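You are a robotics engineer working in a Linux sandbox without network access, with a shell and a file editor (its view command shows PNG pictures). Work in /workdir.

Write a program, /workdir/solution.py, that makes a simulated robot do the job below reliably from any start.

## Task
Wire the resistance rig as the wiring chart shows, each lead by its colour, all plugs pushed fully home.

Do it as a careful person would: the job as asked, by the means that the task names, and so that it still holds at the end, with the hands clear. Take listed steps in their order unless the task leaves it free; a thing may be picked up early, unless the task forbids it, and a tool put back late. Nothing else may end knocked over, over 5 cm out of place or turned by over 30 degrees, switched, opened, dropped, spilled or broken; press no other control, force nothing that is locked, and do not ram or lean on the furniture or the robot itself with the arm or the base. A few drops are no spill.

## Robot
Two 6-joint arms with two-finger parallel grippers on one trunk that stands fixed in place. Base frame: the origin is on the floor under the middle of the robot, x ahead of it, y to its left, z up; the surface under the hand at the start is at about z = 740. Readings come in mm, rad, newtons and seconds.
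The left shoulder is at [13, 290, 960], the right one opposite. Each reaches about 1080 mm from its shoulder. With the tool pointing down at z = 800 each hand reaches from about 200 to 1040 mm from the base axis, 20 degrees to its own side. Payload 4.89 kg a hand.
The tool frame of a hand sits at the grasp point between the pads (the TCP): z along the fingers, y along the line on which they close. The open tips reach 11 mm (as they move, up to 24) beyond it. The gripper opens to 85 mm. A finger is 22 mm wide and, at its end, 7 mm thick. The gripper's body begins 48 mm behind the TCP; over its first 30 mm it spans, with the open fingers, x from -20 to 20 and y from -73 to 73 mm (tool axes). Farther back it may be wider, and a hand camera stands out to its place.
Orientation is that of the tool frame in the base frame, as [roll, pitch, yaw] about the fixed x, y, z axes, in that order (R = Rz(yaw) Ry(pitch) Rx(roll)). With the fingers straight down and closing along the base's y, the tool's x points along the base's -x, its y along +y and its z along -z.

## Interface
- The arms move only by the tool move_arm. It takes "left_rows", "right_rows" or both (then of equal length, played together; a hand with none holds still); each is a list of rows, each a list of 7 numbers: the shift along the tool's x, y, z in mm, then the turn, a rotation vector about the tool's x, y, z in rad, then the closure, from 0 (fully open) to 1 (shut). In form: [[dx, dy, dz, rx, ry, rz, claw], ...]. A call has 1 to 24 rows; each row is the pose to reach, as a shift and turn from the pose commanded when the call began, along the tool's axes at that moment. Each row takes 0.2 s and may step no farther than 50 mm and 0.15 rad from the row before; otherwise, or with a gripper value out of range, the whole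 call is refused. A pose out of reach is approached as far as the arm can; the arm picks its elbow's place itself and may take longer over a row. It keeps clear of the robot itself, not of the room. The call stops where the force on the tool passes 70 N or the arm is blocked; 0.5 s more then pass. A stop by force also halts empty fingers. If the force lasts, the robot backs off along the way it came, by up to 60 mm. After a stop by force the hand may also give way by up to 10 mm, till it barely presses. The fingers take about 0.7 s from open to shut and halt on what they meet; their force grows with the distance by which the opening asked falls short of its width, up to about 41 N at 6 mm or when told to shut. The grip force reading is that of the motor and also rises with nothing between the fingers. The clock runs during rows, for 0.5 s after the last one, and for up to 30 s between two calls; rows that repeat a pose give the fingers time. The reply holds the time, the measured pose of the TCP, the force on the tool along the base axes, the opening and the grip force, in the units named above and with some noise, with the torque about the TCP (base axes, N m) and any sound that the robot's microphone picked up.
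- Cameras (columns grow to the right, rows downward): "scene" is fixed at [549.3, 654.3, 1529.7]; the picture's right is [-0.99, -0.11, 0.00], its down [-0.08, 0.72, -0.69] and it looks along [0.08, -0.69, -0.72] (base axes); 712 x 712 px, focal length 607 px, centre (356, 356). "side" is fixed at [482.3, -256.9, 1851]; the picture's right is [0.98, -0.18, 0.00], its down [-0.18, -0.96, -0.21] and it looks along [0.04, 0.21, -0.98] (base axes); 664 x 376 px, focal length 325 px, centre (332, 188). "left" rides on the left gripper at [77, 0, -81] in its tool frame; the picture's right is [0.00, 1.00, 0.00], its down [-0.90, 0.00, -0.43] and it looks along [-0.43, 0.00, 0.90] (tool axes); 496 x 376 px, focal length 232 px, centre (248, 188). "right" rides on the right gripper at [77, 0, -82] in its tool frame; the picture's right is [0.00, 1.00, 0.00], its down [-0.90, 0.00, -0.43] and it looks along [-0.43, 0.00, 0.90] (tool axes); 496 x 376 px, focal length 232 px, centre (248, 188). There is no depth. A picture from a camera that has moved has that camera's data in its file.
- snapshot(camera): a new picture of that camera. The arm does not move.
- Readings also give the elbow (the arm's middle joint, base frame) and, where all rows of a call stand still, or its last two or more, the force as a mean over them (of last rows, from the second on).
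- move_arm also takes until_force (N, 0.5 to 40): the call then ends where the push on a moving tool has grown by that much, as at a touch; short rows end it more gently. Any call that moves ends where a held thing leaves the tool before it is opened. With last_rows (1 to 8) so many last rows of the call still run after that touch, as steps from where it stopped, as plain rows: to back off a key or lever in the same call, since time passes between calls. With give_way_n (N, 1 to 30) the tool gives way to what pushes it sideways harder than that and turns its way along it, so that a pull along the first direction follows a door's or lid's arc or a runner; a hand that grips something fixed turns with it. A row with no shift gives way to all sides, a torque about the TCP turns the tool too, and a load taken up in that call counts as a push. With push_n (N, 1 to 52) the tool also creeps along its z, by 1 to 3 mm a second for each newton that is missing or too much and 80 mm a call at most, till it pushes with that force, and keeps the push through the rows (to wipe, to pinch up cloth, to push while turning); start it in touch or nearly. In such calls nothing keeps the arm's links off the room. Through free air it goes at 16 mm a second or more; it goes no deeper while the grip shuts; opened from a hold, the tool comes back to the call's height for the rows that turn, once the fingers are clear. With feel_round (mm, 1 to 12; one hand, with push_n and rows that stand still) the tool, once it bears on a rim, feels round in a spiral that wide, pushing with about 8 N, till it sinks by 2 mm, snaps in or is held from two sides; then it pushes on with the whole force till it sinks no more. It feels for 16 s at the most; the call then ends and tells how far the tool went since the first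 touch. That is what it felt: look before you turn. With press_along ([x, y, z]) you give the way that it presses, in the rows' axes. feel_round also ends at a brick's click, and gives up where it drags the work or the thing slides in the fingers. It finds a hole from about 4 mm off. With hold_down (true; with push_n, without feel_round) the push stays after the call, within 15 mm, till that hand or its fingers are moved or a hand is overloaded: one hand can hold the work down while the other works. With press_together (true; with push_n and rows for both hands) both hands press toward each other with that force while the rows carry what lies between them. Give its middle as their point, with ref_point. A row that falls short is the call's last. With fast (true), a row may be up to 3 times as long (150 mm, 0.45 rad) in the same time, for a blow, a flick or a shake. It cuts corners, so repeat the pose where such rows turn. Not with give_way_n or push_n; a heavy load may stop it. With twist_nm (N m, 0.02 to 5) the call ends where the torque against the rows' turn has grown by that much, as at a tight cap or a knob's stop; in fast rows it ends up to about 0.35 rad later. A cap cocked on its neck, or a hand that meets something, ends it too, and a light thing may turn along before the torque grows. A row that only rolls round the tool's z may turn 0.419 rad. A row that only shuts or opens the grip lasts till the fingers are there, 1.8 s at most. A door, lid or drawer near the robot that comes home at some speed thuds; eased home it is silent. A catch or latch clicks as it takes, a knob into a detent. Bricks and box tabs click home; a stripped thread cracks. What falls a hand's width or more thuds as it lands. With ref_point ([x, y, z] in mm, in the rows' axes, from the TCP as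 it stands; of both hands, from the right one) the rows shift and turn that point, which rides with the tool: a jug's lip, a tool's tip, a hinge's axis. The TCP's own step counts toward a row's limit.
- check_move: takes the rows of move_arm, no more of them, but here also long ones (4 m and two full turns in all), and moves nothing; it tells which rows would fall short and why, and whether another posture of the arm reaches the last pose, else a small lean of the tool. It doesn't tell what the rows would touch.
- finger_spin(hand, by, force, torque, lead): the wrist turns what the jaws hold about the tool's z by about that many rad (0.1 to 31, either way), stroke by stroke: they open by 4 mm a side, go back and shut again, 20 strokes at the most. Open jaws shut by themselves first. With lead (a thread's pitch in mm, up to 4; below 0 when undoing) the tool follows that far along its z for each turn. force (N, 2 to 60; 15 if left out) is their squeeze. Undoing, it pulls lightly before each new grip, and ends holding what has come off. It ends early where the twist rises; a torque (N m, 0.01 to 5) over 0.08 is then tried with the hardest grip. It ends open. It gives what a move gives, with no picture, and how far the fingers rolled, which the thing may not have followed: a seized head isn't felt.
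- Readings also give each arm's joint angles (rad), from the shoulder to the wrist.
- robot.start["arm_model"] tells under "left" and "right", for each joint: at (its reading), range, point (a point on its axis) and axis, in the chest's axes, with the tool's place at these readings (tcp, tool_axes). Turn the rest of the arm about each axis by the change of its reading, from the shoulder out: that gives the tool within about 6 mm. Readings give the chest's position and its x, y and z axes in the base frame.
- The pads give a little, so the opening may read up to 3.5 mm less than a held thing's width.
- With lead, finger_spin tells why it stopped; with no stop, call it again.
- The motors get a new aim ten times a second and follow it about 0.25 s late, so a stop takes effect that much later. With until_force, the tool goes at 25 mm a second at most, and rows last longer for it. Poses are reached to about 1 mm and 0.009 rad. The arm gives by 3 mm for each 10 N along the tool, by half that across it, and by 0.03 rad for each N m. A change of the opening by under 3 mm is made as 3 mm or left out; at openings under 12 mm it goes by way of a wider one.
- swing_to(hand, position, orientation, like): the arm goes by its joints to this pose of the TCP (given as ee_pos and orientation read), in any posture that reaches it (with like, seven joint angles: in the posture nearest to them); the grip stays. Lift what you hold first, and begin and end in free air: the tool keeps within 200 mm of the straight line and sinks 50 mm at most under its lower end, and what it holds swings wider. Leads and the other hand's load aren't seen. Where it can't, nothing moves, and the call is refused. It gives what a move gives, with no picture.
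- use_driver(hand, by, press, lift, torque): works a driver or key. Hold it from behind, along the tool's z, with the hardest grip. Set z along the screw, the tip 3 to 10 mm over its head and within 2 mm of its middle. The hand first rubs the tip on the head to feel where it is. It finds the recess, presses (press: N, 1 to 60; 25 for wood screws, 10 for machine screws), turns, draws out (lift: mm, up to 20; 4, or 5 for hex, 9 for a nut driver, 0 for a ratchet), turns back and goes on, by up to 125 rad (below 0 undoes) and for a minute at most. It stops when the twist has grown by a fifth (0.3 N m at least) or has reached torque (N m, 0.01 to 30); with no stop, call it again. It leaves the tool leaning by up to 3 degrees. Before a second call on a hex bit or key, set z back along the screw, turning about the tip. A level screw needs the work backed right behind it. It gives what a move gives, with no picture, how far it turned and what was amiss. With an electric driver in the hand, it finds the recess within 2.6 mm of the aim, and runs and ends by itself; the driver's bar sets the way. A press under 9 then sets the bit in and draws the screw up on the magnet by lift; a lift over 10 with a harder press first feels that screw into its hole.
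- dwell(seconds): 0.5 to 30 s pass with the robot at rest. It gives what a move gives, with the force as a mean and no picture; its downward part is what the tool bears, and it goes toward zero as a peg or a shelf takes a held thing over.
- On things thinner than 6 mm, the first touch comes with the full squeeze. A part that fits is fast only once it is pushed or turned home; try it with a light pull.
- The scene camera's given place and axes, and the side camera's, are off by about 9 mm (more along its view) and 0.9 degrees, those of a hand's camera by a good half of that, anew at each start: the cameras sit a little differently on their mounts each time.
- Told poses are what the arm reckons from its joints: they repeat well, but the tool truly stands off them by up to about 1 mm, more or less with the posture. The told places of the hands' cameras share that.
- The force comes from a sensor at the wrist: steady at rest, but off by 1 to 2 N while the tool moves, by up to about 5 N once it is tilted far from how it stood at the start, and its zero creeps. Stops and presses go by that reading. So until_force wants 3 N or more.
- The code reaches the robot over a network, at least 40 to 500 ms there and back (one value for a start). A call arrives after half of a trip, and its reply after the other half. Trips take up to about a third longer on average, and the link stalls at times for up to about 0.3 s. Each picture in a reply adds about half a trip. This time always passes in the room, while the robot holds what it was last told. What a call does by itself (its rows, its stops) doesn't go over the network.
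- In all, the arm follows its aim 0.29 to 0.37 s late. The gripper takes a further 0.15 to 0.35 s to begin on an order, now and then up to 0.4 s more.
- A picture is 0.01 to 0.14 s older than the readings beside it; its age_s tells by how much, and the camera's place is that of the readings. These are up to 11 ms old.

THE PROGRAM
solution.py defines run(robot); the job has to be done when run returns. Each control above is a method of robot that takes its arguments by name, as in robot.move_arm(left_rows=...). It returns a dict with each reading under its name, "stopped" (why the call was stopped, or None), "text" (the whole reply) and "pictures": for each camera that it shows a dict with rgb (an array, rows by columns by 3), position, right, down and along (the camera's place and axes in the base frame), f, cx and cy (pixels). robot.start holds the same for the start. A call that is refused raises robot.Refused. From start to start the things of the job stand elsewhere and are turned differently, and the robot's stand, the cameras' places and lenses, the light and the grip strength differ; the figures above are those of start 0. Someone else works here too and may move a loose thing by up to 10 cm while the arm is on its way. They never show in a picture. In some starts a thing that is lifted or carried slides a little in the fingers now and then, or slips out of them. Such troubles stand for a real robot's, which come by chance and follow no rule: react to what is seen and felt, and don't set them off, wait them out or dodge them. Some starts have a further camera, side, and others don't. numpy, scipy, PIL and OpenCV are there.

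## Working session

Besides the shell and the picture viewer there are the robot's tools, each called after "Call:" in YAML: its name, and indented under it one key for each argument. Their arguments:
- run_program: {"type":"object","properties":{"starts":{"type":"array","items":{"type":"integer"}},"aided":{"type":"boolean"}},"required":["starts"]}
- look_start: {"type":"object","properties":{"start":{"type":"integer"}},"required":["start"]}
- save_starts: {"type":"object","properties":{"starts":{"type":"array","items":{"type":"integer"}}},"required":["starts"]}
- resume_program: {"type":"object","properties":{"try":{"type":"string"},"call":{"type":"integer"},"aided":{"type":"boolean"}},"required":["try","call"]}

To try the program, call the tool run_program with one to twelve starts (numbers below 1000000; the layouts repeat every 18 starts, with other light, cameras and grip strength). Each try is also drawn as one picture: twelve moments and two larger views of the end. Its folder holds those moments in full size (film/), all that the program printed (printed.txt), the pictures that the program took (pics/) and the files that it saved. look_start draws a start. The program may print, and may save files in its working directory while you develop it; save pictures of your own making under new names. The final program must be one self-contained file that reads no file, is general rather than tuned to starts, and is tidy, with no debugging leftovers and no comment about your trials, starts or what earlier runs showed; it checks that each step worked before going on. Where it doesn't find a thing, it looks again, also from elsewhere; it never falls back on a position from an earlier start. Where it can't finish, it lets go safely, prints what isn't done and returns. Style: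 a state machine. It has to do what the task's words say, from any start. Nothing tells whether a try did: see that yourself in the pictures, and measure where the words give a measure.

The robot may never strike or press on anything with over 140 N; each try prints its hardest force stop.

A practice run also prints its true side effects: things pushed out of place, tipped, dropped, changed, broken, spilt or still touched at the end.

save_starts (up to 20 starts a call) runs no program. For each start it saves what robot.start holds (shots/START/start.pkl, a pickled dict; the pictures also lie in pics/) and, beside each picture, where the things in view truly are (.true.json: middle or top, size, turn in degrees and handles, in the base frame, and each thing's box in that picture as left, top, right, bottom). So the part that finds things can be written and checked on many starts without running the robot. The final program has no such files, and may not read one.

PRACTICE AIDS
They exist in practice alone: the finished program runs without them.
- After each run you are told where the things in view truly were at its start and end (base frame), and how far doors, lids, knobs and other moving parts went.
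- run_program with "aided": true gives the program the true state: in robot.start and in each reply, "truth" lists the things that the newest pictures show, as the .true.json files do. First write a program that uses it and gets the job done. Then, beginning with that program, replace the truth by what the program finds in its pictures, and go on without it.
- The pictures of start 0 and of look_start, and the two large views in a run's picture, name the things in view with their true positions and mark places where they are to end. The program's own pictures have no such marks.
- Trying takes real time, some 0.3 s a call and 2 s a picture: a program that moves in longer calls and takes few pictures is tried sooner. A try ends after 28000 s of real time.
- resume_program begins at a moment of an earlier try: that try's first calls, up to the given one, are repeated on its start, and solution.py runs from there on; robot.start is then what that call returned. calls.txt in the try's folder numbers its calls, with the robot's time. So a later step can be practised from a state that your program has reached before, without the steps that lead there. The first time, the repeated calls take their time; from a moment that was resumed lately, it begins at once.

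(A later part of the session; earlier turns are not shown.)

```bash
cd /workdir; cat src/j_job.py
```

```text
# ---------------------------------------------------------------- the job

@dataclass
class Task:
    """A hand takes a piece to a socket or, with no socket, to a clear place on the bench."""
    hand: Hand
    piece: Piece
    socket: int = None
    lead_in: float = 0.0  # from a bit of cable to its plug
    spot: np.ndarray = None


@dataclass
class Hold:
    """Where a held plug's middle is in the tool frame, and the tool's tilt at which it lies level."""
    offset: np.ndarray
    tilt: float
    first_look: np.ndarray = None


class Wiring:
    """The state machine. Each state does one step, checks it and returns the next state."""

    def __init__(self, robot):
        self.robot = robot
        self.hands = Hand(robot, "left"), Hand(robot, "right")
        self.rig = None
        self.colours = None  # the chart's colour for each socket
        self.seated = {}  # for each socket with a plug, how that looked just after it was pushed home
        self.unchecked = []
        self.presses = 0
        self.bench = None
        self.loose = {}
        self.shunned = []
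        self.task = None
        self.hold = None
        self.setbacks = 0
        self.rounds = 0
        self.done = False

    def run(self):
        state = self.survey
        while state:
            try:
                say("==", state.__name__, self.task and (self.task.hand.side, self.task.piece.colour, self.task.socket))  # DEBUG
                state = state()
            except (Trouble, self.robot.Refused) as trouble:
                print(f"{state.__name__}: {trouble}")
                say("TROUBLE", state.__name__, trouble)  # DEBUG
                self.setbacks += 1
                state = self.recover if self.setbacks <= MOST_SETBACKS else self.finish
                if self.setbacks > MOST_SETBACKS + 2:
                    break
        self.report()

    # ------------------------------------------------------------ helpers

    def at(self, ahead, left, up, yaw=0.0, tilt=0.0, roll=0.0):
        return pose(self.rig.place(ahead, left, up), self.rig.yaw + yaw, tilt, roll)

    def travel(self, hand, *waypoints, **options):
        """Move one hand; it is a setback if it does not get there."""
        stopped = hand.go(*waypoints, **options)
        if stopped:
            raise Trouble(stopped)

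    def look_with_both(self, goal):
        """Take each hand to goal(hand), and a picture there."""
        move({hand: [hand.within_reach(goal(hand))] for hand in self.hands}, hold=1)
        return [hand.look() for hand in self.hands]

    def parking(self, hand):
        return self.at(-290, 480 * hand.sign, 340)

    def make_room(self, hand, *waypoints):
        """Move a hand through free air while the other gets out of its way."""
        other = next(other for other in self.hands if other is not hand)
        stopped = move({hand: waypoints, other: [self.parking(other)]}, hold=1)
        if stopped:
            raise Trouble(stopped)

    def on_bench(self, view, points):
        """Which points have the bench behind them in this view, not the fingers or the rig."""
        pixels = view.project(points)
        return (pixels[..., 1] < CLEAR_ROWS) & (self.rig.local(view.on_plane(pixels, self.rig.origin))[..., 0] < -2)

    def open_sockets(self, colour):
        return [index for index, wanted in enumerate(self.colours) if wanted == colour and index not in self.seated]

    def lead_sockets(self, colour):
        return self.rig.sockets[[wanted == colour for wanted in self.colours]]

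    def anchors(self, colour):
        return [self.rig.sockets[socket] for socket in self.seated if self.colours[socket] == colour]

    def lead_length(self, colour):
        return max(SHORTEST_LEAD, np.linalg.norm(np.subtract(*self.lead_sockets(colour))) + LEAD_SLACK)

    def seated_middle(self, socket):
        return self.rig.sockets[socket] - BARREL_END * self.rig.inward

    def grasp_pose(self, middle, yaw):
        point = middle - GRASP_SETBACK * heading(yaw)
        return pose([*point[:2], self.rig.origin[2] + GRASP_HEIGHT], yaw, GRASP_TILT)

    def socket_pose(self, socket):
        """The pose of a hand round a seated plug."""
        grasp = self.grasp_pose(self.seated_middle(socket), self.rig.yaw)
        return shifted(grasp, (SOCKET_HEIGHT - PLUG_RADIUS) * UP)

    def holding(self, middle):
        """The pose that puts the held plug level, square to the panels, with its middle here."""
        angles = self.rig.yaw, self.hold.tilt
        return pose(middle - tool_axes(*angles) @ self.hold.offset, *angles)

    def can_grasp(self, hand, piece):
        grasp = self.grasp_pose(piece.middle, piece.yaw)
        outline = self.rig.local(grasp[:3] + HAND_OUTLINE @ tool_axes(*grasp[3:]).T)
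        return outline[:, 0].max() < -5 and hand.reaches(shifted(grasp, HOVER * UP))

    def lying_plugs(self, patch, views, colour):
        """The plugs of a colour in a patch, without the one that is seated."""
        ghosts = [view.on_plane(view.project(self.seated_middle(socket)), patch.origin)
                  for view in views for socket in self.seated if self.colours[socket] == colour]
        return [plug for plug in patch.find_plugs(colour) if all(plug.distance(ghost) > 30 for ghost in ghosts)]

    def clear_spot(self, colour, cost):
        """The place on the bench that best combines room round it with a low cost(place)."""
        room = ndimage.distance_transform_edt(self.bench.seen & ~self.bench.others(colour)) * self.bench.step
        spots, room = self.bench.points[::15, ::15].reshape(-1, 3), room[::15, ::15].ravel()
        ahead, left, _ = self.rig.local(spots).T
        fit = (ahead > -260) & (ahead < -130) & (np.abs(left) < 470)
        costs = [cost(spot) - 8 * min(free, 45) - 4 * min(free, 90) for spot, free in zip(spots[fit], room[fit])]
        say("  spot", self.rig.local(spots[fit][np.argmin(costs)]).round(), "room", room[fit][np.argmin(costs)].round())  # DEBUG
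        return spots[fit][np.argmin(costs)]

    def out_of_reach(self, spot, socket):
        """How far a plug lying at this spot is from the reach of a hand that can seat it in the socket."""
        grasp = shifted(self.grasp_pose(spot, self.rig.yaw), HOVER * UP)
        return min((max(0.0, 50 - hand.slack(grasp)) for hand in self.hands if hand.reaches(self.socket_pose(socket))),
                   default=0.0)

    def check_grip(self):
        hand, piece = self.task.hand, self.task.piece
        if not max(0.5, 2 * piece.radius - 3.6) < hand.width < 2 * piece.radius + 1.2:
            raise Trouble(f"the fingers do not hold the {piece.colour} lead as they should")

    def release(self, hand):
        """Open the fingers, and lift them off."""
        hand.go(hand.pose)
        hand.grip(max(PLUG_OPENING, hand.width + 8))
        hand.go(shifted(hand.aim, HOVER * UP - 6 * heading(hand.aim[3])), step=30, hold=1)

    # ------------------------------------------------------------ finding the rig

    def survey(self):
        """Find the sockets, and with them how the hands' cameras sit on their mounts."""
        for hand in self.hands:
            hand.opening = PLUG_OPENING
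        ahead, aside = SURVEY_PLACES[self.setbacks % len(SURVEY_PLACES)]
        views = self.look_with_both(lambda hand: pose([ahead, aside * hand.sign, NOMINAL_BENCH_Z + 220], tilt=0.65))
        self.rig = Rig(socket_row(views, NOMINAL_BENCH_Z + SOCKET_HEIGHT, 1))
        try:
            for ahead, left, up, yaw, roll in SURVEY_VIEWS:
                views += self.look_with_both(
                    lambda hand: self.at(ahead, left + 220 * hand.sign, up, yaw, 0.35, roll))
            sockets, mounts = self.rig.sockets, {hand.side: np.zeros(6) for hand in self.hands}
            for reach in (14, 6):
                sockets, mounts = adjust(views, sockets, mounts, reach)
            sockets, mounts = adjust(views, socket_row(views, sockets[0, 2], 2), mounts, 6)
        finally:
            self.rig = None
        if len(sockets) != SOCKET_COUNT:
            raise Trouble(f"{len(sockets)} sockets are seen instead of {SOCKET_COUNT}")
        self.rig = Rig(sockets)
        for hand in self.hands:
            hand.mount = mounts[hand.side]
        say("  rig", self.rig.origin.round(1), self.rig.local(sockets)[:, 1].round(1), mounts)  # DEBUG
        return self.read_chart

    def read_chart(self):
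        grouping = groups(self.rig.local(self.rig.sockets)[:, 1])
        for hand in self.hands:
            for ahead, up in ((100, 250), (60, 230), (120, 290)):
                goal = hand.within_reach(self.at(ahead, 0, up, tilt=0.95))
                self.make_room(hand, self.at(-100, 200 * hand.sign, 260, tilt=0.5), goal)
                self.colours = read_chart(hand.look(), grouping)
                if self.colours:
                    hand.go(self.at(-100, 200 * hand.sign, 280, tilt=0.5))
                    return self.inspect
        raise Trouble("the chart cannot be read")

    # ------------------------------------------------------------ choosing what to do

    def inspect(self):
        """Map the leads on the bench."""
        self.task = None
        if len(self.seated) == SOCKET_COUNT:
            self.unchecked = list(range(SOCKET_COUNT))
            return self.verify
        self.rounds += 1
        if self.rounds > MOST_ROUNDS:
            return self.finish
        ahead, aside, up = WATCH_PLACES[self.setbacks % len(WATCH_PLACES)]
        views = self.look_with_both(lambda hand: self.at(ahead, aside * hand.sign, up))
        self.bench = Patch(views, self.rig.place(0, 0, PLUG_RADIUS), self.rig.yaw,
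                           (-335, 0), (-620, 620), 1.0, self.on_bench)
        self.loose = {colour: self.lying_plugs(self.bench, views, colour)[:len(self.open_sockets(colour))]
                      for colour in COLOURS if self.open_sockets(colour)}
        say("  loose", *[f"{p.colour} {self.rig.local(p.middle)[:2].round()} {p.yaw:.2f} s{p.score:.2f} c{self.bench.crowding(p):.0f};" for ps in self.loose.values() for p in ps])  # DEBUG
        draw(f"map{self.rounds:02d}", self.bench, [p for ps in self.loose.values() for p in ps])  # DEBUG
        return self.choose

    def choose(self):
        """Finish a lead that is begun; else begin with one that is short, on top and easy to take."""
        begun = [colour for colour in self.loose if len(self.open_sockets(colour)) == 1]
        options = [option for colour in begun or self.loose
                   for option in (*self.plug_tasks(colour), *self.cable_tasks(colour))]
        if not options:
            raise Trouble("no lead is seen that can be taken")
        self.task = min(options, key=lambda option: option[0] + self.reluctance(option[1].piece))[1]
        return self.approach

    def reluctance(self, piece):
        """The cost of trying again what has failed."""
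        alike = [old for old in self.shunned if old.colour == piece.colour and old.is_plug == piece.is_plug]
        return sum(2200 if old.distance(piece.middle) < 15 else 0 if piece.is_plug else 700 for old in alike)

    def plug_tasks(self, colour):
        span = np.linalg.norm(np.subtract(*self.lead_sockets(colour)))
        for plug in self.loose[colour]:
            crowding = self.bench.crowding(plug)
            cost = span + 80 * self.bench.stretches(colour) + 3 * crowding + 2500 * (crowding > 40)
            cost += 100 * abs(wrap(plug.yaw - self.rig.yaw)) + 2000 * max(0.0, 0.7 - plug.score)
            for hand in self.hands:
                if not self.can_grasp(hand, plug):
                    continue
                strain = hand.strain(self.grasp_pose(plug.middle, plug.yaw))
                yield cost + strain + 1000, Task(hand, plug)
                for socket in self.open_sockets(colour):
                    if hand.reaches(self.socket_pose(socket)):
                        stretch = hand.strain(self.socket_pose(socket))
                        way = plug.distance(self.rig.sockets[socket])
                        yield cost + strain + stretch + 0.1 * way, Task(hand, plug, socket)

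    def cable_tasks(self, colour):
        """Ways to draw a plug that cannot be taken out into the open by its cable."""
        anchors = self.anchors(colour)
        for bit in self.bench.find_cables(colour):
            if any(bit.distance(anchor) < 140 for anchor in anchors):
                continue
            cost, lead_in = 2000 + 10 * self.bench.crowding(bit), 100.0
            plug = min(self.loose[colour], key=lambda plug: plug.distance(bit.middle), default=None)
            if plug:
                lead_in = plug.distance(bit.middle)
                cost += 3 * abs(lead_in - 65)
                if (plug.middle - bit.middle) @ heading(bit.yaw) < 0:
                    bit.yaw = wrap(bit.yaw + np.pi)
            else:
                cost += 800 - min((bit.distance(anchor) for anchor in anchors), default=0.0)
            for hand in self.hands:
                if self.can_grasp(hand, bit):
                    strain = hand.strain(self.grasp_pose(bit.middle, bit.yaw))
                    yield cost + strain, Task(hand, bit, lead_in=min(lead_in, 100.0))

    # ------------------------------------------------------------ taking a piece

    def approach(self):
        """Hover over the piece and find it again from close by."""
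        task, hand = self.task, self.task.hand
        hand.opening = PLUG_OPENING
        for _ in range(3):
            sought = task.piece
            self.make_room(hand, shifted(self.grasp_pose(sought.middle, sought.yaw), HOVER * UP))
            view = hand.look()
            origin = np.r_[sought.middle[:2], self.rig.origin[2] + sought.radius]
            patch = Patch([view], origin, sought.yaw, (-75, 50), (-50, 50), 1.0, self.on_bench)
            task.piece = self.find_again(view, patch, sought)
            say("  hover", task.piece.middle.round(1), round(task.piece.yaw, 3), "moved", (task.piece.middle - sought.middle).round(1), "crowd", patch.crowding(task.piece), "score", task.piece.score)  # DEBUG
            draw(f"hover{self.rounds:02d}", patch, [task.piece])  # DEBUG
            if task.piece.distance(sought.middle) < 10 and abs(wrap(task.piece.yaw - sought.yaw)) < 0.3:
                break
        untried = not self.reluctance(task.piece)
        if untried and patch.crowding(task.piece) > 40 or not self.can_grasp(hand, task.piece):
            self.shunned.append(task.piece)
            raise Trouble(f"there is no room for the fingers at the {sought.colour} lead")
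        return self.grasp

    def find_again(self, view, patch, sought):
        if sought.is_plug:
            plugs = self.lying_plugs(patch, [view], sought.colour)
            found = min(plugs, key=lambda plug: plug.distance(sought.middle), default=None)
            if found:
                close = Patch([view], found.middle, found.yaw, (-42, 30), (-18, 18), 0.5, self.on_bench)
                found, misfit = refine_plug(view, close, found)
                say("  misfit", round(misfit, 3))  # DEBUG
                return found
        else:
            found = patch.cable_at(sought.colour, sought.middle)
            if found:
                found.yaw = wrap(found.yaw + np.pi * (np.cos(found.yaw - sought.yaw) < 0))
                return found
        self.shunned.append(sought)
        raise Trouble(f"the {sought.colour} lead is not where it was seen")

    def grasp(self):
        task, hand, piece = self.task, self.task.hand, self.task.piece
        goal = self.grasp_pose(piece.middle, piece.yaw)
        self.shunned.append(piece)
        self.travel(hand, shifted(goal, 45 * UP), step=20)
        hand.go(goal, step=5, until_force=6)
        if hand.pose[2] > goal[2] + piece.radius:
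            raise Trouble("the fingers came down on something")
        hand.grip(0.0)
        self.check_grip()
        offset = tool_axes(*hand.pose[3:]).T @ (piece.middle - hand.pose[:3]) * [1, 0, 1]
        self.hold = Hold(offset, hand.pose[4])
        if task.socket is None:
            task.spot = self.place_to_set_down()
        else:
            self.hold.first_look = self.look_in_hand()
        return self.carry if self.lies_ready() else self.lay_out

    # ------------------------------------------------------------ carrying

    def lies_ready(self):
        """Whether the held end can go straight to its place without its lead being dragged through the others."""
        task, colour = self.task, self.task.piece.colour
        if self.anchors(colour):
            return True
        goal = self.destination()[:3]
        others = [plug for plug in self.loose[colour] if plug.distance(task.piece.middle) > 25]
        return (len(others) == 1 and self.bench.stretches(colour) == 1 and self.bench.crowding(others[0]) < 10
                and task.piece.distance(goal) < 130 and others[0].distance(goal) < self.lead_length(colour) - 150)

    def place_to_set_down(self):
        """A place in the open for the held end, within reach of a hand that can seat it."""
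        task, hand, colour = self.task, self.task.hand, self.task.piece.colour
        limit = self.lead_length(colour) - 80

        def cost(spot):
            laying = self.grasp_pose(spot - task.lead_in * self.rig.inward, self.rig.yaw)
            return (0.5 * abs(task.piece.distance(spot) - 90) + 20 * max(0.0, 20 - hand.slack(laying))
                    + 10 * min(self.out_of_reach(spot, socket) for socket in self.open_sockets(colour))
                    + 20 * max(0.0, -self.rig.local(laying[:3])[0] - 300)
                    + sum(20 * max(0.0, np.linalg.norm(spot - anchor) - limit) for anchor in self.anchors(colour)))

        return self.clear_spot(colour, cost) - task.lead_in * self.rig.inward

    def destination(self):
        """Where a carry ends: before the socket, or over the place to set the piece down."""
        if self.task.socket is None:
            return shifted(self.grasp_pose(self.task.spot, self.rig.yaw), 100 * UP + 20 * self.rig.inward)
        return self.holding(self.seated_middle(self.task.socket) - 125 * self.rig.inward + 35 * UP)

    def haul(self, *waypoints):
        """Carry the held piece, gently enough to stop if its lead catches."""
        self.travel(self.task.hand, *map(self.task.hand.within_reach, waypoints), step=30, until_force=LEAD_PULL)
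        self.check_grip()

    def lay_out(self):
        """Lift the whole lead clear of the others, and lay it on top with its far plug in the open."""
        task, hand, colour = self.task, self.task.hand, self.task.piece.colour
        near = task.spot if task.socket is None else self.rig.sockets[task.socket]
        far = max(self.open_sockets(colour), key=lambda socket: np.linalg.norm(self.rig.sockets[socket] - near))
        length = self.lead_length(colour) - task.lead_in
        hang = length + HANG_EXTRA
        source, target = self.rig.local(hand.pose[:3])[1], self.rig.local(near)[1]

        def aloft(ahead, left, up):
            return self.at(ahead, left, up, tilt=HANG_TILT)

        def cost(spot):
            ahead, left, _ = self.rig.local(spot)
            return (0.2 * np.linalg.norm(spot - self.rig.sockets[far]) + 10 * self.out_of_reach(spot, far)
                    + 10 * max(0.0, 20 - hand.slack(aloft(ahead + 30, left, hang + 30)))
                    + 5 * max(0.0, 130 - abs(left - target))
                    + 5 * max(0.0, np.linalg.norm(spot - near) - (length - 90)))

        ahead, left, _ = self.rig.local(self.clear_spot(colour, cost)) + [30, 0, 0]
        self.haul(shifted(hand.aim, HOVER * UP), aloft(-170, source, 0.6 * hang), aloft(-170, source, hang + 20))
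        self.travel(hand, hand.within_reach(aloft(ahead, left, hang + 30)), step=20, hold=4)
        self.travel(hand, hand.within_reach(aloft(ahead, left, hang)),
                    self.at(max(ahead - 90, -270), 0.85 * left + 0.15 * target, hang - 150, tilt=0.8),
                    hand.within_reach(self.destination()), step=15, hold=1)
        self.check_grip()
        return self.set_down if task.socket is None else self.align

    def carry(self):
        """Take the held end over the other leads, while the rest of its lead stays."""
        start, goal = self.task.hand.aim, self.destination()
        self.haul(shifted(start, HOVER * UP + 0.1 * (goal - start)[:3]), shifted(goal, 50 * UP), goal)
        return self.set_down if self.task.socket is None else self.align

    def set_down(self):
        hand = self.task.hand
        hand.go(hand.within_reach(shifted(self.grasp_pose(self.task.spot, self.rig.yaw), UP)), step=10, until_force=5)
        self.release(hand)
        return self.inspect

    # ------------------------------------------------------------ seating a plug

    def look_in_hand(self):
        """How the plug seems to sit in the fingers, against how it was grasped: shift in the tool frame, and turns."""
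        hand, hold = self.task.hand, self.hold
        view, axes = hand.look(), tool_axes(*hand.pose[3:])
        gap = view.project(hand.pose[:3] + axes @ hold.offset)[0]
        fingertips = view.project(hand.pose[:3] + axes @ [11, 0, 24])[1]

        def usable(view, points):
            column, row = np.moveaxis(view.project(points), -1, 0)
            return (row < fingertips - 3) | (np.abs(column - gap) < 7)

        def placed(values):
            return (hand.pose[:3] + axes @ (hold.offset + values[:3]),
                    axes @ tool_axes(tilt=hold.tilt + values[3]).T @ heading(values[4]))

        patch = Patch([view], placed(np.zeros(5))[0], hand.pose[3], (-50, 36), (-20, 20), 0.5, usable)
        starts = [np.array([slide, 0, 0, turn, 0]) for slide in range(-12, 13, 3) for turn in (0, -0.25, 0.25)]
        values, misfit = fit_outline(view, patch, self.task.piece.colour, placed, np.array([4, 0.5, 0.5, 0.04, 0.02]), starts)
        say("  held", hold.offset.round(1), round(hold.tilt, 3), "change", values.round(2), "misfit", round(misfit, 3))  # DEBUG
        keep(f"held{self.rounds:02d}_{int(hand.pose[2] > 790)}", view={**view.__dict__, "rgb": view.rgb.astype(np.uint8)}, pose=hand.pose, hold=hold.__dict__, colour=self.task.piece.colour)  # DEBUG
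        return values

    def align(self):
        """See whether the plug has slid in the fingers."""
        change = self.look_in_hand() - self.hold.first_look
        say("  slid", change.round(2))  # DEBUG
        return self.enter

    def enter(self):
        """Put the pin into the socket, letting the socket's mouth correct the aim."""
        hand, inward = self.task.hand, self.rig.inward
        home = self.holding(self.seated_middle(self.task.socket))

        def at_depth(depth):
            return shifted(home, (depth - PIN_LENGTH) * inward)

        def depth():
            return PIN_LENGTH + (hand.pose - home)[:3] @ inward

        self.travel(hand, shifted(at_depth(-20), 15 * UP), at_depth(-5), step=20, hold=1)
        for attempt in range(3):
            hand.go(at_depth(10), step=2, until_force=ENTRY_PUSH)
            if depth() < 4 and attempt:
                hand.go(hand.aim, hold=2, push_n=ENTRY_PUSH, feel_round=3 + 2 * attempt,
                        press_along=(tool_axes(*hand.aim[3:]).T @ inward).tolist())
                say("  felt", hand.text[-400:].replace("\n", " | "))  # DEBUG
            say("  entry depth", round(depth(), 1), "off", (hand.pose - home)[1:3].round(1))  # DEBUG
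            self.check_grip()
            entered = depth() >= 4
            if entered or not attempt:
                home[:3] = hand.pose[:3] + (PIN_LENGTH - depth()) * inward
            if entered:
                self.push_home(hand, home, self.task.socket)
                return self.inspect
            hand.go(at_depth(-5), step=10)
        raise Trouble("the pin does not find its socket")

    def push_home(self, hand, home, socket):
        """Push the held plug home, let go of it and see that it is in."""
        hand.go(shifted(home, 8 * self.rig.inward), step=2, until_force=SEATING_PUSH)
        say("  pushed", round((hand.pose - home)[:3] @ self.rig.inward, 1), "snap" in hand.text)  # DEBUG
        self.release(hand)
        standout = self.standout(hand, socket)
        self.seated[socket] = standout if standout is not None and standout < 2 else -np.inf
        self.shunned = []

    def standout(self, hand, socket):
        """How far the plug in a socket stands out from the panel, or None if no plug of its colour is seen in it."""
        self.make_room(hand, hand.within_reach(shifted(self.socket_pose(socket), HOVER * UP - 6 * self.rig.inward)))
        view, middle = hand.look(), self.seated_middle(socket)

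        def placed(values):
            return middle + self.rig.axes @ [-values[0], values[1], 0], self.rig.inward

        patch = Patch([view], middle, self.rig.yaw, (-60, 14), (-20, 20), 0.5, self.on_bench)
        starts = [np.array([out, 0.0]) for out in range(0, 18, 3)]
        values, misfit = fit_outline(view, patch, self.colours[socket], placed, np.array([8, 0.5]), starts)
        say("  standout", socket, hand.side, values.round(1), round(misfit, 3), "was", self.seated.get(socket))  # DEBUG
        draw(f"seat{self.rounds:02d}_{socket}", patch, [])  # DEBUG
        return values[0] if misfit < 0.25 else None

    def verify(self):
        """Look at each plug again, as a pull on a lead may have drawn it out a little."""
        if not self.unchecked:
            self.done = len(self.seated) == SOCKET_COUNT
            return self.finish if self.done else self.inspect
        socket = self.unchecked[0]
        hand = max(self.hands, key=lambda hand: hand.slack(self.socket_pose(socket)))
        standout = self.standout(hand, socket)
        if standout is None or standout > self.seated[socket] + 0.6:
            self.press_again(hand, socket, standout or 0.0)
        self.unchecked.pop(0)
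        return self.verify

    def press_again(self, hand, socket, standout):
        home = self.socket_pose(socket)
        goal = shifted(home, -max(standout, 1.0) * self.rig.inward)
        hand.opening = PLUG_OPENING
        self.travel(hand, shifted(goal, 45 * UP), step=20)
        self.travel(hand, goal, step=5, until_force=6)
        hand.grip(0.0)
        if hand.width > 1.4 * PLUG_RADIUS:
            self.push_home(hand, home, socket)
        else:
            del self.seated[socket]
            self.release(hand)

    # ------------------------------------------------------------ endings

    def let_go(self):
        """Lay down what a hand still holds, and lift both hands off the work."""
        for hand in self.hands:
            if hand.opening == 0:
                ahead, left, up = self.rig.local(hand.pose[:3])
                if hand.width > 0.5 and up > GRASP_HEIGHT + 10:
                    over = self.at(np.clip(ahead, -260, -110), left, max(up, 90), tilt=hand.pose[4])
                    hand.go(hand.within_reach(over), step=20, until_force=LEAD_PULL)
                    hand.go(hand.within_reach(self.grasp_pose(over[:3], self.rig.yaw)), step=15, until_force=6)
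                self.release(hand)
            elif self.rig and self.rig.local(hand.pose[:3])[2] < GRASP_HEIGHT + HOVER:
                hand.go(shifted(hand.aim, HOVER * UP))

    def recover(self):
        self.let_go()
        return self.survey if not self.rig else self.read_chart if not self.colours else self.inspect

    def finish(self):
        self.let_go()
        if self.rig:
            move({hand: [self.parking(hand)] for hand in self.hands})
        self.robot.snapshot(camera="scene")  # DEBUG
        return None

    def report(self):
        if self.done:
            print("The rig is wired as the chart shows, and all plugs are home.")
        elif not self.colours:
            print("Not done: no lead is plugged in, as the sockets or the chart could not be made out.")
        else:
            missing = [f"{index + 1} ({colour})" for index, colour in enumerate(self.colours) if index not in self.seated]
            print("Not done: no plug is known to be home in these sockets, counted from the left:", ", ".join(missing))


def run(robot):
    Wiring(robot).run()
```

```bash
cd /workdir; cat src/d_plug.py src/z_debug.py
```

```text
# ---------------------------------------------------------------- leads and plugs

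class Piece:
    """A plug, or a bit of cable: its colour, its middle and the way to its pin."""

    def __init__(self, colour, middle, yaw, radius=PLUG_RADIUS, score=0.0):
        self.colour, self.middle, self.yaw = colour, np.array(middle, float), wrap(yaw)
        self.radius, self.score = radius, score
        self.is_plug = radius == PLUG_RADIUS

    def distance(self, point):
        return np.linalg.norm((self.middle - point)[:2])


class Patch:
    """Views resampled on a level plane, and how far each lead colour covers each of its cells."""

    def __init__(self, views, origin, yaw, along, across, step, usable):
        self.origin, self.yaw, self.step = origin, yaw, step
        self.along, self.across = np.arange(*along, step), np.arange(*across, step)  # DEBUG
        self.points = grid(origin, heading(yaw), np.arange(*along, step),
                           heading(yaw + np.pi / 2), np.arange(*across, step))
        nearest = np.full(self.points.shape[:2], np.inf)
        relative = np.ones(self.points.shape, np.float32)
        for view in views:
            rgb = view.sample(view.rgb, self.points)
            seen = np.isfinite(rgb).all(2) & usable(view, self.points)
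            if seen.sum() < 100:
                continue
            distance = np.where(seen, np.linalg.norm(self.points - view.position, axis=2), np.inf)
            relative[distance < nearest] = self.relative_to_ground(rgb, seen)[distance < nearest]
            nearest = np.minimum(nearest, distance)
        self.seen = np.isfinite(nearest)
        self.cover = colour_cover(relative)
        self.relative = relative  # DEBUG

    def relative_to_ground(self, rgb, seen):
        """Colours divided by that of the bench around, which takes out colour cast and shade."""
        pale = rgb[seen].min(1)
        balanced = np.nan_to_num(rgb / np.median(rgb[seen][pale >= np.median(pale)], 0)).astype(np.float32)
        size = int(31 / self.step) | 1
        ground = cv2.medianBlur(np.where(seen, balanced.min(2), np.float32(0.8)), 5)
        ground = cv2.morphologyEx(ground, cv2.MORPH_CLOSE, np.ones((size, size), np.uint8))
        return balanced / np.maximum(ground, 0.05)[..., None]

    def mask(self, colour):
        return self.cover[colour] > (0.5 if colour == "black" else 0.33)

    def others(self, colour):
        """Cells covered by the other leads, without the dark fringe along this one."""
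        tinted = np.any([self.mask(other) for other in LEAD_TINTS if other != colour], 0)
        if colour == "black":
            return tinted
        fringe = ndimage.binary_dilation(self.mask(colour), iterations=int(round(3 / self.step)))
        return tinted | self.mask("black") & ~fringe

    def stretches(self, colour):
        """Into how many stretches other leads, lying on top of it, cut this one."""
        labels, _ = ndimage.label(self.mask(colour), np.ones((3, 3)))
        return int((np.bincount(labels.ravel())[1:] * self.step ** 2 > 80).sum())

    def crowding(self, piece):
        """The area of lead that lies over a piece or where the fingers come down beside it."""
        found = 0
        for cells, free in ((self.others(piece.colour), 0), (self.mask(piece.colour), piece.radius + 4)):
            offset = self.points[cells] - piece.middle
            along, across = np.abs(offset @ heading(piece.yaw)), np.abs(offset @ heading(piece.yaw + np.pi / 2))
            found += ((along < 14) & (across >= free) & (across < piece.radius + 13)).sum()
        return found * self.step ** 2

    def find_plugs(self, colour):
        """Plugs of this colour that lie on the plane, the clearest first."""
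        own = self.cover[colour].astype(np.float32)
        hidden = np.max([self.cover[other] for other in COLOURS if other != colour], 0).astype(np.float32)
        thick = cv2.GaussianBlur(own, (0, 0), 4 / self.step)
        half, slack = int(46 / self.step), int(12 / self.step)
        padded = [np.pad(layer, half + slack) for layer in (own, hidden)]
        turns = np.arange(48) * np.pi / 24
        templates = [plug_template(turn, half, self.step) for turn in turns]
        found = []
        for i, j in peaks(thick, 0.5, int(15 / self.step))[:12]:
            window, cut = (layer[i:i + 2 * (half + slack) + 1, j:j + 2 * (half + slack) + 1] for layer in padded)
            scores = np.array([cv2.matchTemplate(window, inside - outside, cv2.TM_CCORR)
                               + 0.5 * cv2.matchTemplate(cut, inside, cv2.TM_CCORR) for inside, outside in templates])
            k, di, dj = np.unravel_index(scores.argmax(), scores.shape)
            at = np.clip([i + di - slack, j + dj - slack], 0, np.array(own.shape) - 1)
            found.append(Piece(colour, self.points[tuple(at)], self.yaw + turns[k], score=scores.max()))
        plugs = []
        for plug in sorted(found, key=lambda plug: -plug.score):
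            if plug.score > 0.55 and all(plug.distance(other.middle) > 12 for other in plugs):
                plugs.append(plug)
        return plugs

    def cable_at(self, colour, point):
        """The plain, single cable of this colour that passes near the point, or None."""
        cells = self.points[self.mask(colour)]
        for _ in range(2):
            near = cells[np.linalg.norm((cells - point)[:, :2], axis=1) < 14]
            if len(near) * self.step ** 2 < 40:
                return None
            point = near.mean(0)
        spread, directions = np.linalg.eigh(np.cov(near[:, :2].T))
        if spread[0] > 2.2 ** 2 or spread[1] < 6.5 ** 2:
            return None
        return Piece(colour, point, np.arctan2(directions[1, 1], directions[0, 1]), CABLE_RADIUS)

    def find_cables(self, colour):
        """Bits of this colour's cable, about one for each centimetre."""
        cells = self.points[self.mask(colour)]
        _, firsts = np.unique(np.round(cells / 10), axis=0, return_index=True)
        return [bit for bit in (self.cable_at(colour, cells[first]) for first in firsts) if bit]


@lru_cache(maxsize=None)
def plug_template(turn, half, step):
    """Weights for where a plug seen from above shows its colour, and where it does not."""
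    cells = np.arange(-half, half + 1) * step
    along = cells[:, None] * np.cos(turn) + cells[None, :] * np.sin(turn)
    across = np.abs(cells[None, :] * np.cos(turn) - cells[:, None] * np.sin(turn))
    barrel = (np.abs(along) < BARREL_END) & (across < PLUG_RADIUS - 0.5)
    tail = (along < -BARREL_END) & (along > BOOT_END - 12) & (across < np.where(along > BOOT_END, 3.5, 1.8))
    flanks = (np.abs(along) < BARREL_END) & (across > PLUG_RADIUS + 1.5) & (across < PLUG_RADIUS + 5)
    shoulders = (along < -BARREL_END - 3) & (along > BOOT_END) & (across > 5.5) & (across < 9)
    ahead = (along > BARREL_END + 2) & (along < PIN_TIP + 10) & (across < 7) & ((across > 2.5) | (along > PIN_TIP + 2))
    inside = 0.8 * barrel / barrel.sum() + 0.2 * tail / tail.sum()
    outside = 0.3 * flanks / flanks.sum() + 0.15 * shoulders / shoulders.sum() + 0.4 * ahead / ahead.sum()
    return inside.astype(np.float32), outside.astype(np.float32)


def outline_distance(view, points, middle, direction):
    """How far points on a level plane lie outside the outline of a plug, as the view shows it there."""
    side = unit(np.cross(UP, direction))
    turns = np.arange(20)[:, None] * np.pi / 10
    circle = np.cos(turns) * side + np.sin(turns) * np.cross(direction, side)
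    distance = np.inf
    for ends in (((BARREL_END, PLUG_RADIUS), (-BARREL_END, PLUG_RADIUS)), ((-BARREL_END, 4.4), (BOOT_END, 2.9)),
                 ((BOOT_END, CABLE_RADIUS), (BOOT_END - 10, CABLE_RADIUS))):
        rims = np.vstack([middle + at * direction + radius * circle for at, radius in ends])
        edges = ConvexHull(view.on_plane(view.project(rims), points[0])[:, :2]).equations
        distance = np.minimum(distance, (points[:, :2] @ edges[:, :2].T + edges[:, 2]).max(1))
    return distance


def fit_outline(view, patch, colour, placed, spread, starts=None):
    """Fit the parameters of placed(parameters) -> (middle, direction) to a plug's outline in the patch.

    spread is how far each is expected from zero. Returns them, and the share of the outline that misfits."""
    cells = patch.seen & ~patch.others(colour)
    points, shown = patch.points[cells], np.clip((patch.cover[colour][cells] - 0.25) / 0.55, 0, 1)
    if len(points) < 100:
        return np.zeros(len(spread)), 1.0

    def misfit(values, chosen):
        model = expit(-outline_distance(view, points[chosen], *placed(values)) / 0.4)
        return np.r_[model - shown[chosen], values / spread]

    values = min(starts or [np.zeros(len(spread))], key=lambda start: np.sum(misfit(start, slice(None, None, 3)) ** 2))
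    for _ in range(2):
        middle, direction = placed(values)
        near = (np.abs(outline_distance(view, points, middle, direction)) < 3.5)
        near &= (points - middle) @ direction > BOOT_END - 4
        if near.sum() < 100:
            return values, 1.0
        fit = least_squares(misfit, values, x_scale=spread, max_nfev=15, args=(near,))
        values = fit.x
    return values, float(np.mean(np.abs(fit.fun) > 0.5))


def refine_plug(view, patch, plug):
    """The pose of a lying plug from a close view, and the misfit."""
    def placed(values):
        return plug.middle + [values[0], values[1], 0], heading(plug.yaw + values[2])

    values, misfit = fit_outline(view, patch, plug.colour, placed, np.array([5, 5, 0.2]))
    return Piece(plug.colour, placed(values)[0], plug.yaw + values[2], score=plug.score), misfit


def say(*words):  # DEBUG
    with open("log.txt", "a") as file:  # DEBUG
        print(*words, file=file)  # DEBUG
def log_move(reply, parts, options):  # DEBUG
    heard = [l for l in reply["text"].split("\n") if "heard" in l]  # DEBUG
    for h, part in parts.items():  # DEBUG
        e = h.pose - part[-1]  # DEBUG
        say("   .", reply["clock"], h.side[0], "to %.0f %.0f %.0f|%.2f %.2f" % tuple(part[-1][:5]), "err %.1f %.1f %.1f|%.3f %.3f" % tuple(e[:5]), "F %.0f %.0f %.0f" % tuple(h.force), "w", h.width, options or "", (reply["stopped"] or "")[:90], *heard)  # DEBUG
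def keep(name, **things):  # DEBUG
    import pickle  # DEBUG
    pickle.dump(things, open(name + ".pkl", "wb"))  # DEBUG
def draw(name, patch, pieces):  # DEBUG
    im = np.full(patch.seen.shape + (3,), 255.0)  # DEBUG
    for c, v in dict(red=(255,0,0), yellow=(255,220,0), green=(0,170,0), blue=(0,60,255), black=(0,0,0)).items():  # DEBUG
        a = (patch.cover[c] * (patch.cover[c] > 0.25))[..., None]; im = im * (1 - a) + a * np.array(v)  # DEBUG
    im[~patch.seen] = 200; im = im.astype(np.uint8)  # DEBUG
    px = lambda P: (int(((P - patch.origin) @ heading(patch.yaw + np.pi / 2) - patch.across[0]) / patch.step), int(((P - patch.origin) @ heading(patch.yaw) - patch.along[0]) / patch.step))  # DEBUG
    for p in pieces: cv2.line(im, px(p.middle), px(p.middle + 32 * heading(p.yaw)), (255, 0, 255), 1)  # DEBUG
    cv2.imwrite(name + ".png", im[::-1, ::-1, ::-1])  # DEBUG
```

```bash
cd /workdir; cat src/b_sock.py src/c_chart.py my/build.py my/score.py my/stat.py my/held.py; nproc; free -g
```

```text
# ---------------------------------------------------------------- sockets

class Rig:
    """The row of sockets from left to right, and the bench in front of it."""

    def __init__(self, sockets):
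        self.sockets = np.array(sockets)
        left = self.sockets[0] - self.sockets[-1]
        self.yaw = np.arctan2(-left[0], left[1])
        self.origin = (self.sockets[0] + self.sockets[-1]) / 2 - SOCKET_HEIGHT * UP
        self.axes = np.column_stack([heading(self.yaw), heading(self.yaw + np.pi / 2), UP])
        self.inward = self.axes[:, 0]

    def place(self, ahead, left, up):
        """A point given from the foot of the panels' middle."""
        return self.origin + self.axes @ [ahead, left, up]

    def local(self, points):
        return (points - self.origin) @ self.axes


def ring_candidates(view, z):
    """Places at height z where the view shows a pale upright ring on a darker face."""
    pale = view.rgb.min(2)
    xs, ys = np.arange(560.0, 1040.0, 1.5), np.arange(-700.0, 700.0, 1.5)
    centres = grid(z * UP, heading(0), xs, heading(np.pi / 2), ys)
    across = heading(np.pi / 2)

    def circle(radius):
        turns = np.arange(10) * np.pi / 5
        return np.stack([view.sample(pale, centres + radius * (np.cos(a) * across + np.sin(a) * UP))
                         for a in turns])

    ring, face, hole = circle(6.3), circle(13.5), view.sample(pale, centres)
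    level = ring.mean(0) + 10
    contrast = (ring.min(0) - np.sort(face, 0)[-2]) / level
    score = np.nan_to_num(np.minimum(contrast, 2 * (ring.mean(0) - hole) / level + 0.1))
    return [centres[at] for at in peaks(score, 0.12, 13)]


def locate_ring(view, guess, yaw, reach=6.0):
    """The pixel at the middle of the socket ring near guess, or None if it is not seen whole."""
    step, half = 0.25, 12.0
    across = heading(yaw + np.pi / 2)
    span = np.arange(-half - reach, half + reach + step / 2, step)
    patch = view.sample(view.rgb.min(2), grid(guess, UP, span, across, span))
    if np.isnan(patch).any():
        return None
    core = np.arange(-half, half + step / 2, step)
    radius = np.hypot(core[:, None], core[None, :])
    blur = 0.7 * np.linalg.norm(guess - view.position) / view.f / step
    model = cv2.GaussianBlur(((radius < RING_RADIUS) & (radius > 2.7)).astype(np.float32), (0, 0), blur)
    match = cv2.matchTemplate(patch, model, cv2.TM_CCOEFF_NORMED, mask=(radius < half).astype(np.float32))
    match = np.nan_to_num(match, posinf=0, neginf=0)
    i, j = np.unravel_index(match.argmax(), match.shape)
    if match[i, j] < 0.85 or not (0 < i < len(match) - 1 and 0 < j < len(match) - 1):
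        return None
    shift = [k + 0.5 * (a - c) / (a - 2 * b + c)
             for k, (a, b, c) in ((i, match[i - 1:i + 2, j]), (j, match[i, j - 1:j + 2]))]
    return view.project(guess + (shift[0] * step - reach) * UP + (shift[1] * step - reach) * across)


def socket_row(views, z, least_views):
    """Places in one row, from left to right, where enough views show a ring."""
    sightings = [(view, locate_ring(view, guess, 0.0, 8)) for view in views for guess in ring_candidates(view, z)]
    rings = np.array([view.on_plane(pixel, z * UP) for view, pixel in sightings if pixel is not None])
    if len(rings) < 6:
        raise Trouble("no row of sockets is seen")
    slants = np.arange(-0.2, 0.21, 0.02)[:, None]
    depths = rings[:, 0] - slants * rings[:, 1]
    misses = np.abs(depths - np.median(depths, 1, keepdims=True))
    rings = rings[misses[np.minimum(misses, 25).sum(1).argmin()] < 30]
    rings = rings[np.argsort(-rings[:, 1])]
    clusters = np.split(rings, np.nonzero(np.diff(rings[:, 1]) < -25)[0] + 1)
    row = [np.median(cluster, 0) for cluster in clusters if len(cluster) >= least_views]
    if len(row) < 6:
        raise Trouble("too few sockets are seen")
    return np.array(row)


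def adjust(views, sockets, mounts, reach):
    """Fit a straight level row of sockets, and both cameras' mounts, to the rings in the views."""
    yaw = Rig(sockets).yaw
    sightings = [(view, index, locate_ring(view, socket, yaw, reach))
                 for view in views for index, socket in enumerate(sockets)]
    sightings = [sighting for sighting in sightings if sighting[2] is not None]
    if len(sightings) < 2.5 * len(sockets):
        raise Trouble("the sockets are not seen clearly")

    def unpack(values):
        x, slant, z, ys = *values[12:15], values[15:]
        return (np.column_stack([x + slant * ys, ys, np.full(len(ys), z)]),
                {"left": values[:6], "right": values[6:12]})

    def misfit(values):
        row, trial = unpack(values)
        for view in views:
            view.remount(trial[view.side])
        return np.concatenate([view.project(row[index]) - pixel for view, index, pixel in sightings]
                              + [0.3 * mount / np.repeat([4.0, 0.008], 3) for mount in trial.values()]
                              + [0.001 * (row[:, 1] - sockets[:, 1])])

    start = np.r_[mounts["left"], mounts["right"], sockets[:, 0].mean(), 0.0, sockets[0, 2], sockets[:, 1]]
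    values = least_squares(misfit, least_squares(misfit, start, x_scale="jac").x,
                           loss="soft_l1", f_scale=0.3, x_scale="jac").x
    error = np.median(np.abs(misfit(values)[:2 * len(sightings)]))
    say("adjust", len(sightings), np.bincount([s[1] for s in sightings]), round(error, 3), np.round(values[12:15], 4))  # DEBUG
    if error > 0.5:
        raise Trouble("the views of the sockets disagree")
    return unpack(values)


# ---------------------------------------------------------------- the chart

def groups(places):
    """Sizes of the clusters into which sorted places along a line fall."""
    gaps = np.abs(np.diff(places))
    return tuple(np.diff([-1, *np.nonzero(gaps > 1.5 * np.median(gaps))[0], len(gaps)]))


def read_chart(view, grouping):
    """The lead colour at each terminal of the chart, from left to right, or None.

    A line across the paper just under the terminals cuts ten wires, two of each colour."""
    rgb = cv2.GaussianBlur(view.rgb[:CLEAR_ROWS], (1, 3), 0)
    pale = rgb.min(2)
    white = np.median(rgb[pale > np.percentile(pale, 80)], 0)
    paper = ndimage.grey_closing((rgb / white).min(2), size=(1, 13))
    cover = colour_cover(rgb / white / np.maximum(paper, 0.05)[..., None])
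    ink = np.stack([cover[colour] * (paper > 0.75) for colour in COLOURS], -1)
    height, width = paper.shape
    columns = np.arange(width)[::-1]
    votes = {}
    for slope in np.arange(-0.15, 0.151, 0.015):
        for row in range(height):
            line = ink[np.clip(np.round(row + slope * (columns - width / 2)).astype(int), 0, height - 1), columns]
            marks = [span for span, in ndimage.find_objects(ndimage.label(line.max(1) > 0.35)[0])]
            if len(marks) != SOCKET_COUNT or groups([span.start + span.stop for span in marks]) != grouping:
                continue
            wiring = tuple(COLOURS[line[span].sum(0).argmax()] for span in marks)
            if all(wiring.count(colour) == 2 for colour in COLOURS):
                votes[wiring] = votes.get(wiring, 0) + 1
    best = max(votes, key=votes.get, default=None)
    return best if best and votes[best] >= max(5, 0.8 * sum(votes.values())) else None
import glob,sys,re
s=''.join(open(f).read() for f in sorted(glob.glob('/workdir/src/*.py')))
if len(sys.argv)>1:
    s=''.join(l for l in s.splitlines(True) if not l.rstrip().endswith('# DEBUG')).rstrip()+'\n'
open('/workdir/solution.py','w').write(s)
compile(s,'solution.py','exec');print(len(s.splitlines()),'lines')
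import sys,glob,re
for d in sorted(glob.glob(f'/workdir/runs/{sys.argv[1]}_start*'),key=lambda d:int(d.split('start')[1])):
    try:L=open(d+'/log.txt').read().split('\n')
    except: print(d,'no log');continue
    t=[l.split()[1] for l in L if l.startswith('   .')][-1]
    T=[l[8:75] for l in L if l.startswith('TROUBLE')]
    print(d[14:],'t',t,'rounds',sum(l.startswith('  loose') for l in L),'aside',sum(l.startswith('== set_down') for l in L),'entries',sum('entry depth' in l for l in L),'pushes',sum('pushed' in l for l in L),'nosnap',sum('pushed' in l and 'False' in l for l in L),*['\n     '+x for x in T])
import sys,glob,re,numpy as np
def vec(s):return np.array(s.split(),float)
for d in sorted(glob.glob(f'/workdir/runs/{sys.argv[1]}_start*')):
    o=[];first=None
    for l in open(d+'/log.txt'):
        if l.startswith('== grasp'):
            t=eval(l[9:]);first=None
        if l.startswith('  held'):
            v=vec(re.search(r'change \[(.*?)\]',l)[1])
            if first is None:first=v
            else:o.append(f'\n {t[0][0]}{t[1][:3]}{t[2]} x{first[0]:+.1f}>{v[0]:+.1f} y{first[1]:+.1f}>{v[1]:+.1f} p{first[3]:+.2f}>{v[3]:+.2f}')
        if 'entry depth' in l:o.append('e'+re.sub(r' +',' ',l[13:].strip().replace('off','')))
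        if 'pushed' in l:o.append('P'+l.split()[1]+l.split()[2][0])
    s=' '.join(o).split('\n')[1:]
    print(d[14:]);print('\n'.join(' |'.join(f'{x:62s}' for x in s[i:i+2]) for i in range(0,len(s),2)))
from util import *
import pickle
ims=[]
for a in sys.argv[1:]:
    for k in (0,1):
        f=f'runs/{a}_{k}.pkl'
        if not os.path.exists(f):continue
        im=pickle.load(open(f,'rb'))['view']['rgb'][170:300,190:300];im=cv2.resize(im,None,fx=2.4,fy=2.4,interpolation=cv2.INTER_CUBIC)
        cv2.putText(im,a[4:]+f'_{k}',(2,300),0,0.5,(255,255,0));ims.append(im)
mont(ims,'my/a.png',6,1)
2
               total        used        free      shared  buff/cache   available
Mem:               3           0           3           0           0           3
Swap:              0           0           0
```

```bash
cd /workdir; python3 my/stat.py 009
```

```text
009_start0
 lyel3 x+0.7>+0.1 y-0.4>-0.3 p+0.01>+0.06 e9.6 [-0.1 0.1] P-0.2T  | ryel4 x+0.2>+0.6 y-0.3>-0.3 p+0.00>+0.04 e9.4 [ 0.1 -0.1] P0.8T 
 rblu8 x-0.2>-0.3 y-0.4>-0.4 p+0.03>+0.06 e9.1 [ 0.3 -0. ] P-0.0T  | rblu5 x-0.1>-0.6 y-0.3>-0.3 p+0.03>+0.05 e9.3 [ 0.3 -0. ] P-0.1T 
 rgre6 x-0.2>-0.5 y-0.1>-0.2 p+0.04>+0.07 e9.0 [0. 0.2] P-0.2T  | rgre9 x-0.5>+0.1 y-0.5>-0.2 p+0.04>+0.08 e9.2 [ 0.3 -0.1] P0.1T 
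 rbla7 x+0.9>-0.4 y-0.1>-0.3 p-0.04>+0.00 e9.5 [0.2 0. ] P-0.7T  | lbla1 x+1.3>-0.1 y+0.1>-0.6 p-0.02>+0.05 e8.7 [0. 0.3] P0.0T 
 rred2 x+0.6>-0.7 y+0.7>+0.3 p+0.01>+0.09 e1.7 [0.3 0. ] e5.1 [-1.1 4.1] P-12.1F  | lred0 x+0.9>+0.8 y-0.4>-0.4 p-0.00>+0.05 e9.8 [0.1 0.3] P1.0T 
 lred2 x+0.0>+0.7 y+0.2>-0.5 p+0.04>+0.06 e7.5 [ 0.4 -0.4] P1.3T
009_start1
 lyel3 x+1.3>+0.9 y-0.9>-0.9 p+0.02>+0.06 e9.3 [0.5 0.5] P0.5T  | lyel4 x+0.6>-0.2 y-0.8>-0.7 p+0.00>+0.02 e9.1 [0.5 0.4] P-1.9T 
 rblu8 x-0.5>-0.8 y-0.6>-0.3 p+0.02>+0.04 e9.4 [ 0.7 -0. ] P0.2T  | rblu5 x+0.3>-0.2 y+0.1>-0.5 p+0.02>+0.05 e9.5 [0.1 0. ] P0.5T 
 lred0 x+0.6>+0.4 y-0.9>-0.8 p+0.03>+0.08 e9.6 [ 0.8 -0.1] P0.2T  | lred2 x+0.3>-1.6 y-0.4>-0.9 p+0.02>+0.07 e9.4 [ 0.5 -0.2] P-0.1T 
 rbla7 x+0.4>-0.3 y-0.4>-0.4 p-0.01>+0.02 e8.9 [0.1 0. ] P0.4T  | lbla1 x+0.7>-0.7 y-0.7>-0.9 p+0.00>+0.06 e10.1 [ 1.1 -0.1] P0.2T 
 rgre9 x+0.0>-0.1 y-0.5>-0.1 p+0.05>+0.08 e0.9 [0.1 0.3] e13.0 [0.5 1. ] P0.1T  | rgre6 x-0.0>-0.6 y+0.8>-0.4 p+0.03>+0.05 e8.8 [0.6 0. ] P-0.1T
009_start11
 lyel3 x+0.2>-0.1 y-0.8>-0.5 p-0.01>+0.03 e8.9 [ 0.7 -0. ] P2.0T  | lyel4 x+0.1>-0.6 y+0.1>-0.3 p-0.01>+0.02 e8.8 [ 1. -0.5] P1.4T 
 lred2 x-0.2>-0.8 y-0.1>-0.2 p+0.01>+0.04 e9.4 [ 0.2 -0.3] P0.3T  | lred0 x-0.2>-0.7 y+0.1>-0.3 p+0.02>+0.05 e9.0 [ 0.2 -0.3] P1.2T 
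 rblu8 x-0.2>-0.9 y-0.5>-0.6 p+0.01>+0.02 e8.9 [ 0.3 -0.5] P1.1T  | lblu5 x+0.1>+3.1 y+0.1>-1.4 p+0.01>-0.03 e8.1 [-0.7 -1.2] P3.1F 
 lgre6 x-0.3>-0.3 y-0.5>-0.4 p+0.04>+0.05 e10.0 [ 0.6 -0.2] P1.0T  | rgre9 x-0.5>-0.3 y-0.5>-0.6 p+0.03>+0.04 e9.0 [ 0.8 -0.1] P1.3T 
 rbla7 x+0.5>+0.0 y-0.9>-0.7 p-0.04>+0.03 e9.3 [0.3 0.2] P1.1T  | lbla1 x-0.1>-0.6 y-0.4>-0.2 p+0.01>+0.03 e9.2 [ 0.6 -0.5] P1.3T 
 rblu5 x+2.6>-0.9 y-0.1>-1.6 p-0.01>-0.12 e9.0 [ 0.2 -0. ] P1.5F P-1.8F
009_start15
 lyel3 x+0.4>-0.3 y-0.2>-0.3 p-0.00>+0.05 e9.5 [0. 0.4] P-0.6T  | lyel4 x+0.6>-0.3 y-0.6>-0.4 p+0.00>+0.05 e9.5 [-0.1 0.1] P-0.8T 
 rblu8 x-0.3>-0.4 y+0.3>+0.2 p+0.03>+0.05 e10.1 [-0.2 -0.1] P-0.6T  | rblu5 x-0.0>-0.6 y+0.6>+0.5 p+0.03>+0.04 e9.3 [-0. 0.3] P-0.6T 
 lred0 x+0.1>-0.2 y-0.3>-0.5 p+0.02>+0.06 e10.1 [ 0.4 -0.2] P0.1T  | lred2 x+0.3>-0.3 y-0.5>-0.5 p+0.03>+0.05 e8.6 [-0. 0.4] P-0.6T 
 rbla7 x+1.2>-0.4 y-0.8>+0.2 p-0.08>+0.03 e9.3 [-0.3 0.1] P-0.1T  | lbla1 x+2.1>+0.1 y-0.6>-0.6 p-0.08>+0.05 e9.3 [0.6 0.1] P-0.2T 
 rgre9 x-0.3>-0.9 y+0.3>+0.1 p+0.04>+0.05 e9.9 [-0.2 -0.3] P-0.6T  | rgre6 x+0.5>-1.1 y-0.3>+0.2 p-0.01>+0.05 e9.1 [-0.1 0.2] P-0.9T
009_start3
 rblu8 x+0.3>-0.1 y-0.5>-0.7 p+0.02>+0.07 e9.2 [ 0.9 -0.3] P-0.6T  | rblu5 x+0.3>-0.1 y-0.7>-0.6 p+0.03>+0.06 e9.1 [0.7 0.1] P-0.1T 
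 lyel3 x+0.1>-0.2 y-0.8>-0.6 p+0.00>+0.03 e9.4 [ 0.6 -0. ] P-0.5T  | ryel4 x+0.6>-1.5 y-0.9>-0.6 p-0.01>+0.04 e9.0 [ 0.6 -0.6] P-0.7T 
 rgre6 x-0.0>+0.4 y-0.5>-0.7 p+0.04>+0.08 e9.5 [0.4 0.1] P0.4T  | rgre9 x-0.2>-0.6 y-0.6>-0.7 p+0.09>+0.12 e1.8 [0.6 0.9] e6.6 [0.4 0.5] P-9.7F 
 rbla7 x+0.5>+0.3 y-0.7>-0.9 p-0.00>+0.06 e0.2 [0.3 0.5] e11.4 [0.4 1.3] P-2.5T  | lbla1 x+0.2>-1.1 y-0.6>-0.8 p-0.01>+0.03 e9.3 [0.7 0.4] P-1.3T 
 rred2 x+0.3>-1.4 y-0.9>-0.7 p+0.02>+0.02 e8.5 [ 0.7 -2.2] P-0.1T  | lred0 x-0.1>-0.7 y-0.6>-0.9 p+0.03>+0.04 e8.9 [ 0.6 -0.5] P-0.7T P-1.2F P0.4F P-4.2F
009_start8
 lyel3 x+0.8>+0.4 y-0.1>-0.3 p+0.01>+0.04 e9.1 [ 0.2 -0.3] P-0.6T  | lyel4 x+0.6>-0.2 y-0.2>-0.1 p+0.00>+0.05 e8.8 [-0.1 -0.5] P-0.9T 
 rblu8 x-0.1>-0.2 y-0.4>-0.2 p+0.04>+0.08 e9.7 [-0.1 -0.5] P-0.3T  | rblu5 x+0.3>-0.7 y-0.1>-0.2 p+0.04>+0.07 e9.7 [ 0.1 -0.2] P-0.0T 
 lgre6 x+0.3>+0.2 y+0.1>-0.2 p+0.07>+0.09 e9.2 [0.2 0.1] P-1.3T  | rgre9 x-0.5>-1.1 y-0.5>-0.3 p+0.06>+0.09 e9.6 [ 0.2 -0.3] P-1.5T 
 lred0 x-0.3>-0.8 y-0.1>+0.0 p+0.03>+0.07 e9.8 [0.1 0.2] P-0.7T  | lred2 x+0.3>+0.2 y-0.2>-0.0 p+0.03>+0.07 e9.0 [ 0. -0.1] P-0.6T 
 lbla1 x+0.4>+0.0 y-0.4>-0.3 p+0.02>+0.05 e9.0 [ 0.1 -0.5] P-0.9T  | rbla7 x+2.1>-2.8 y-0.0>-0.5 p-0.09>-0.00 e-2.1 [-1.1 0.1] e13.0 [ 1.2 -0.9] P-1.4T P-1.7F P-0.9F
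```

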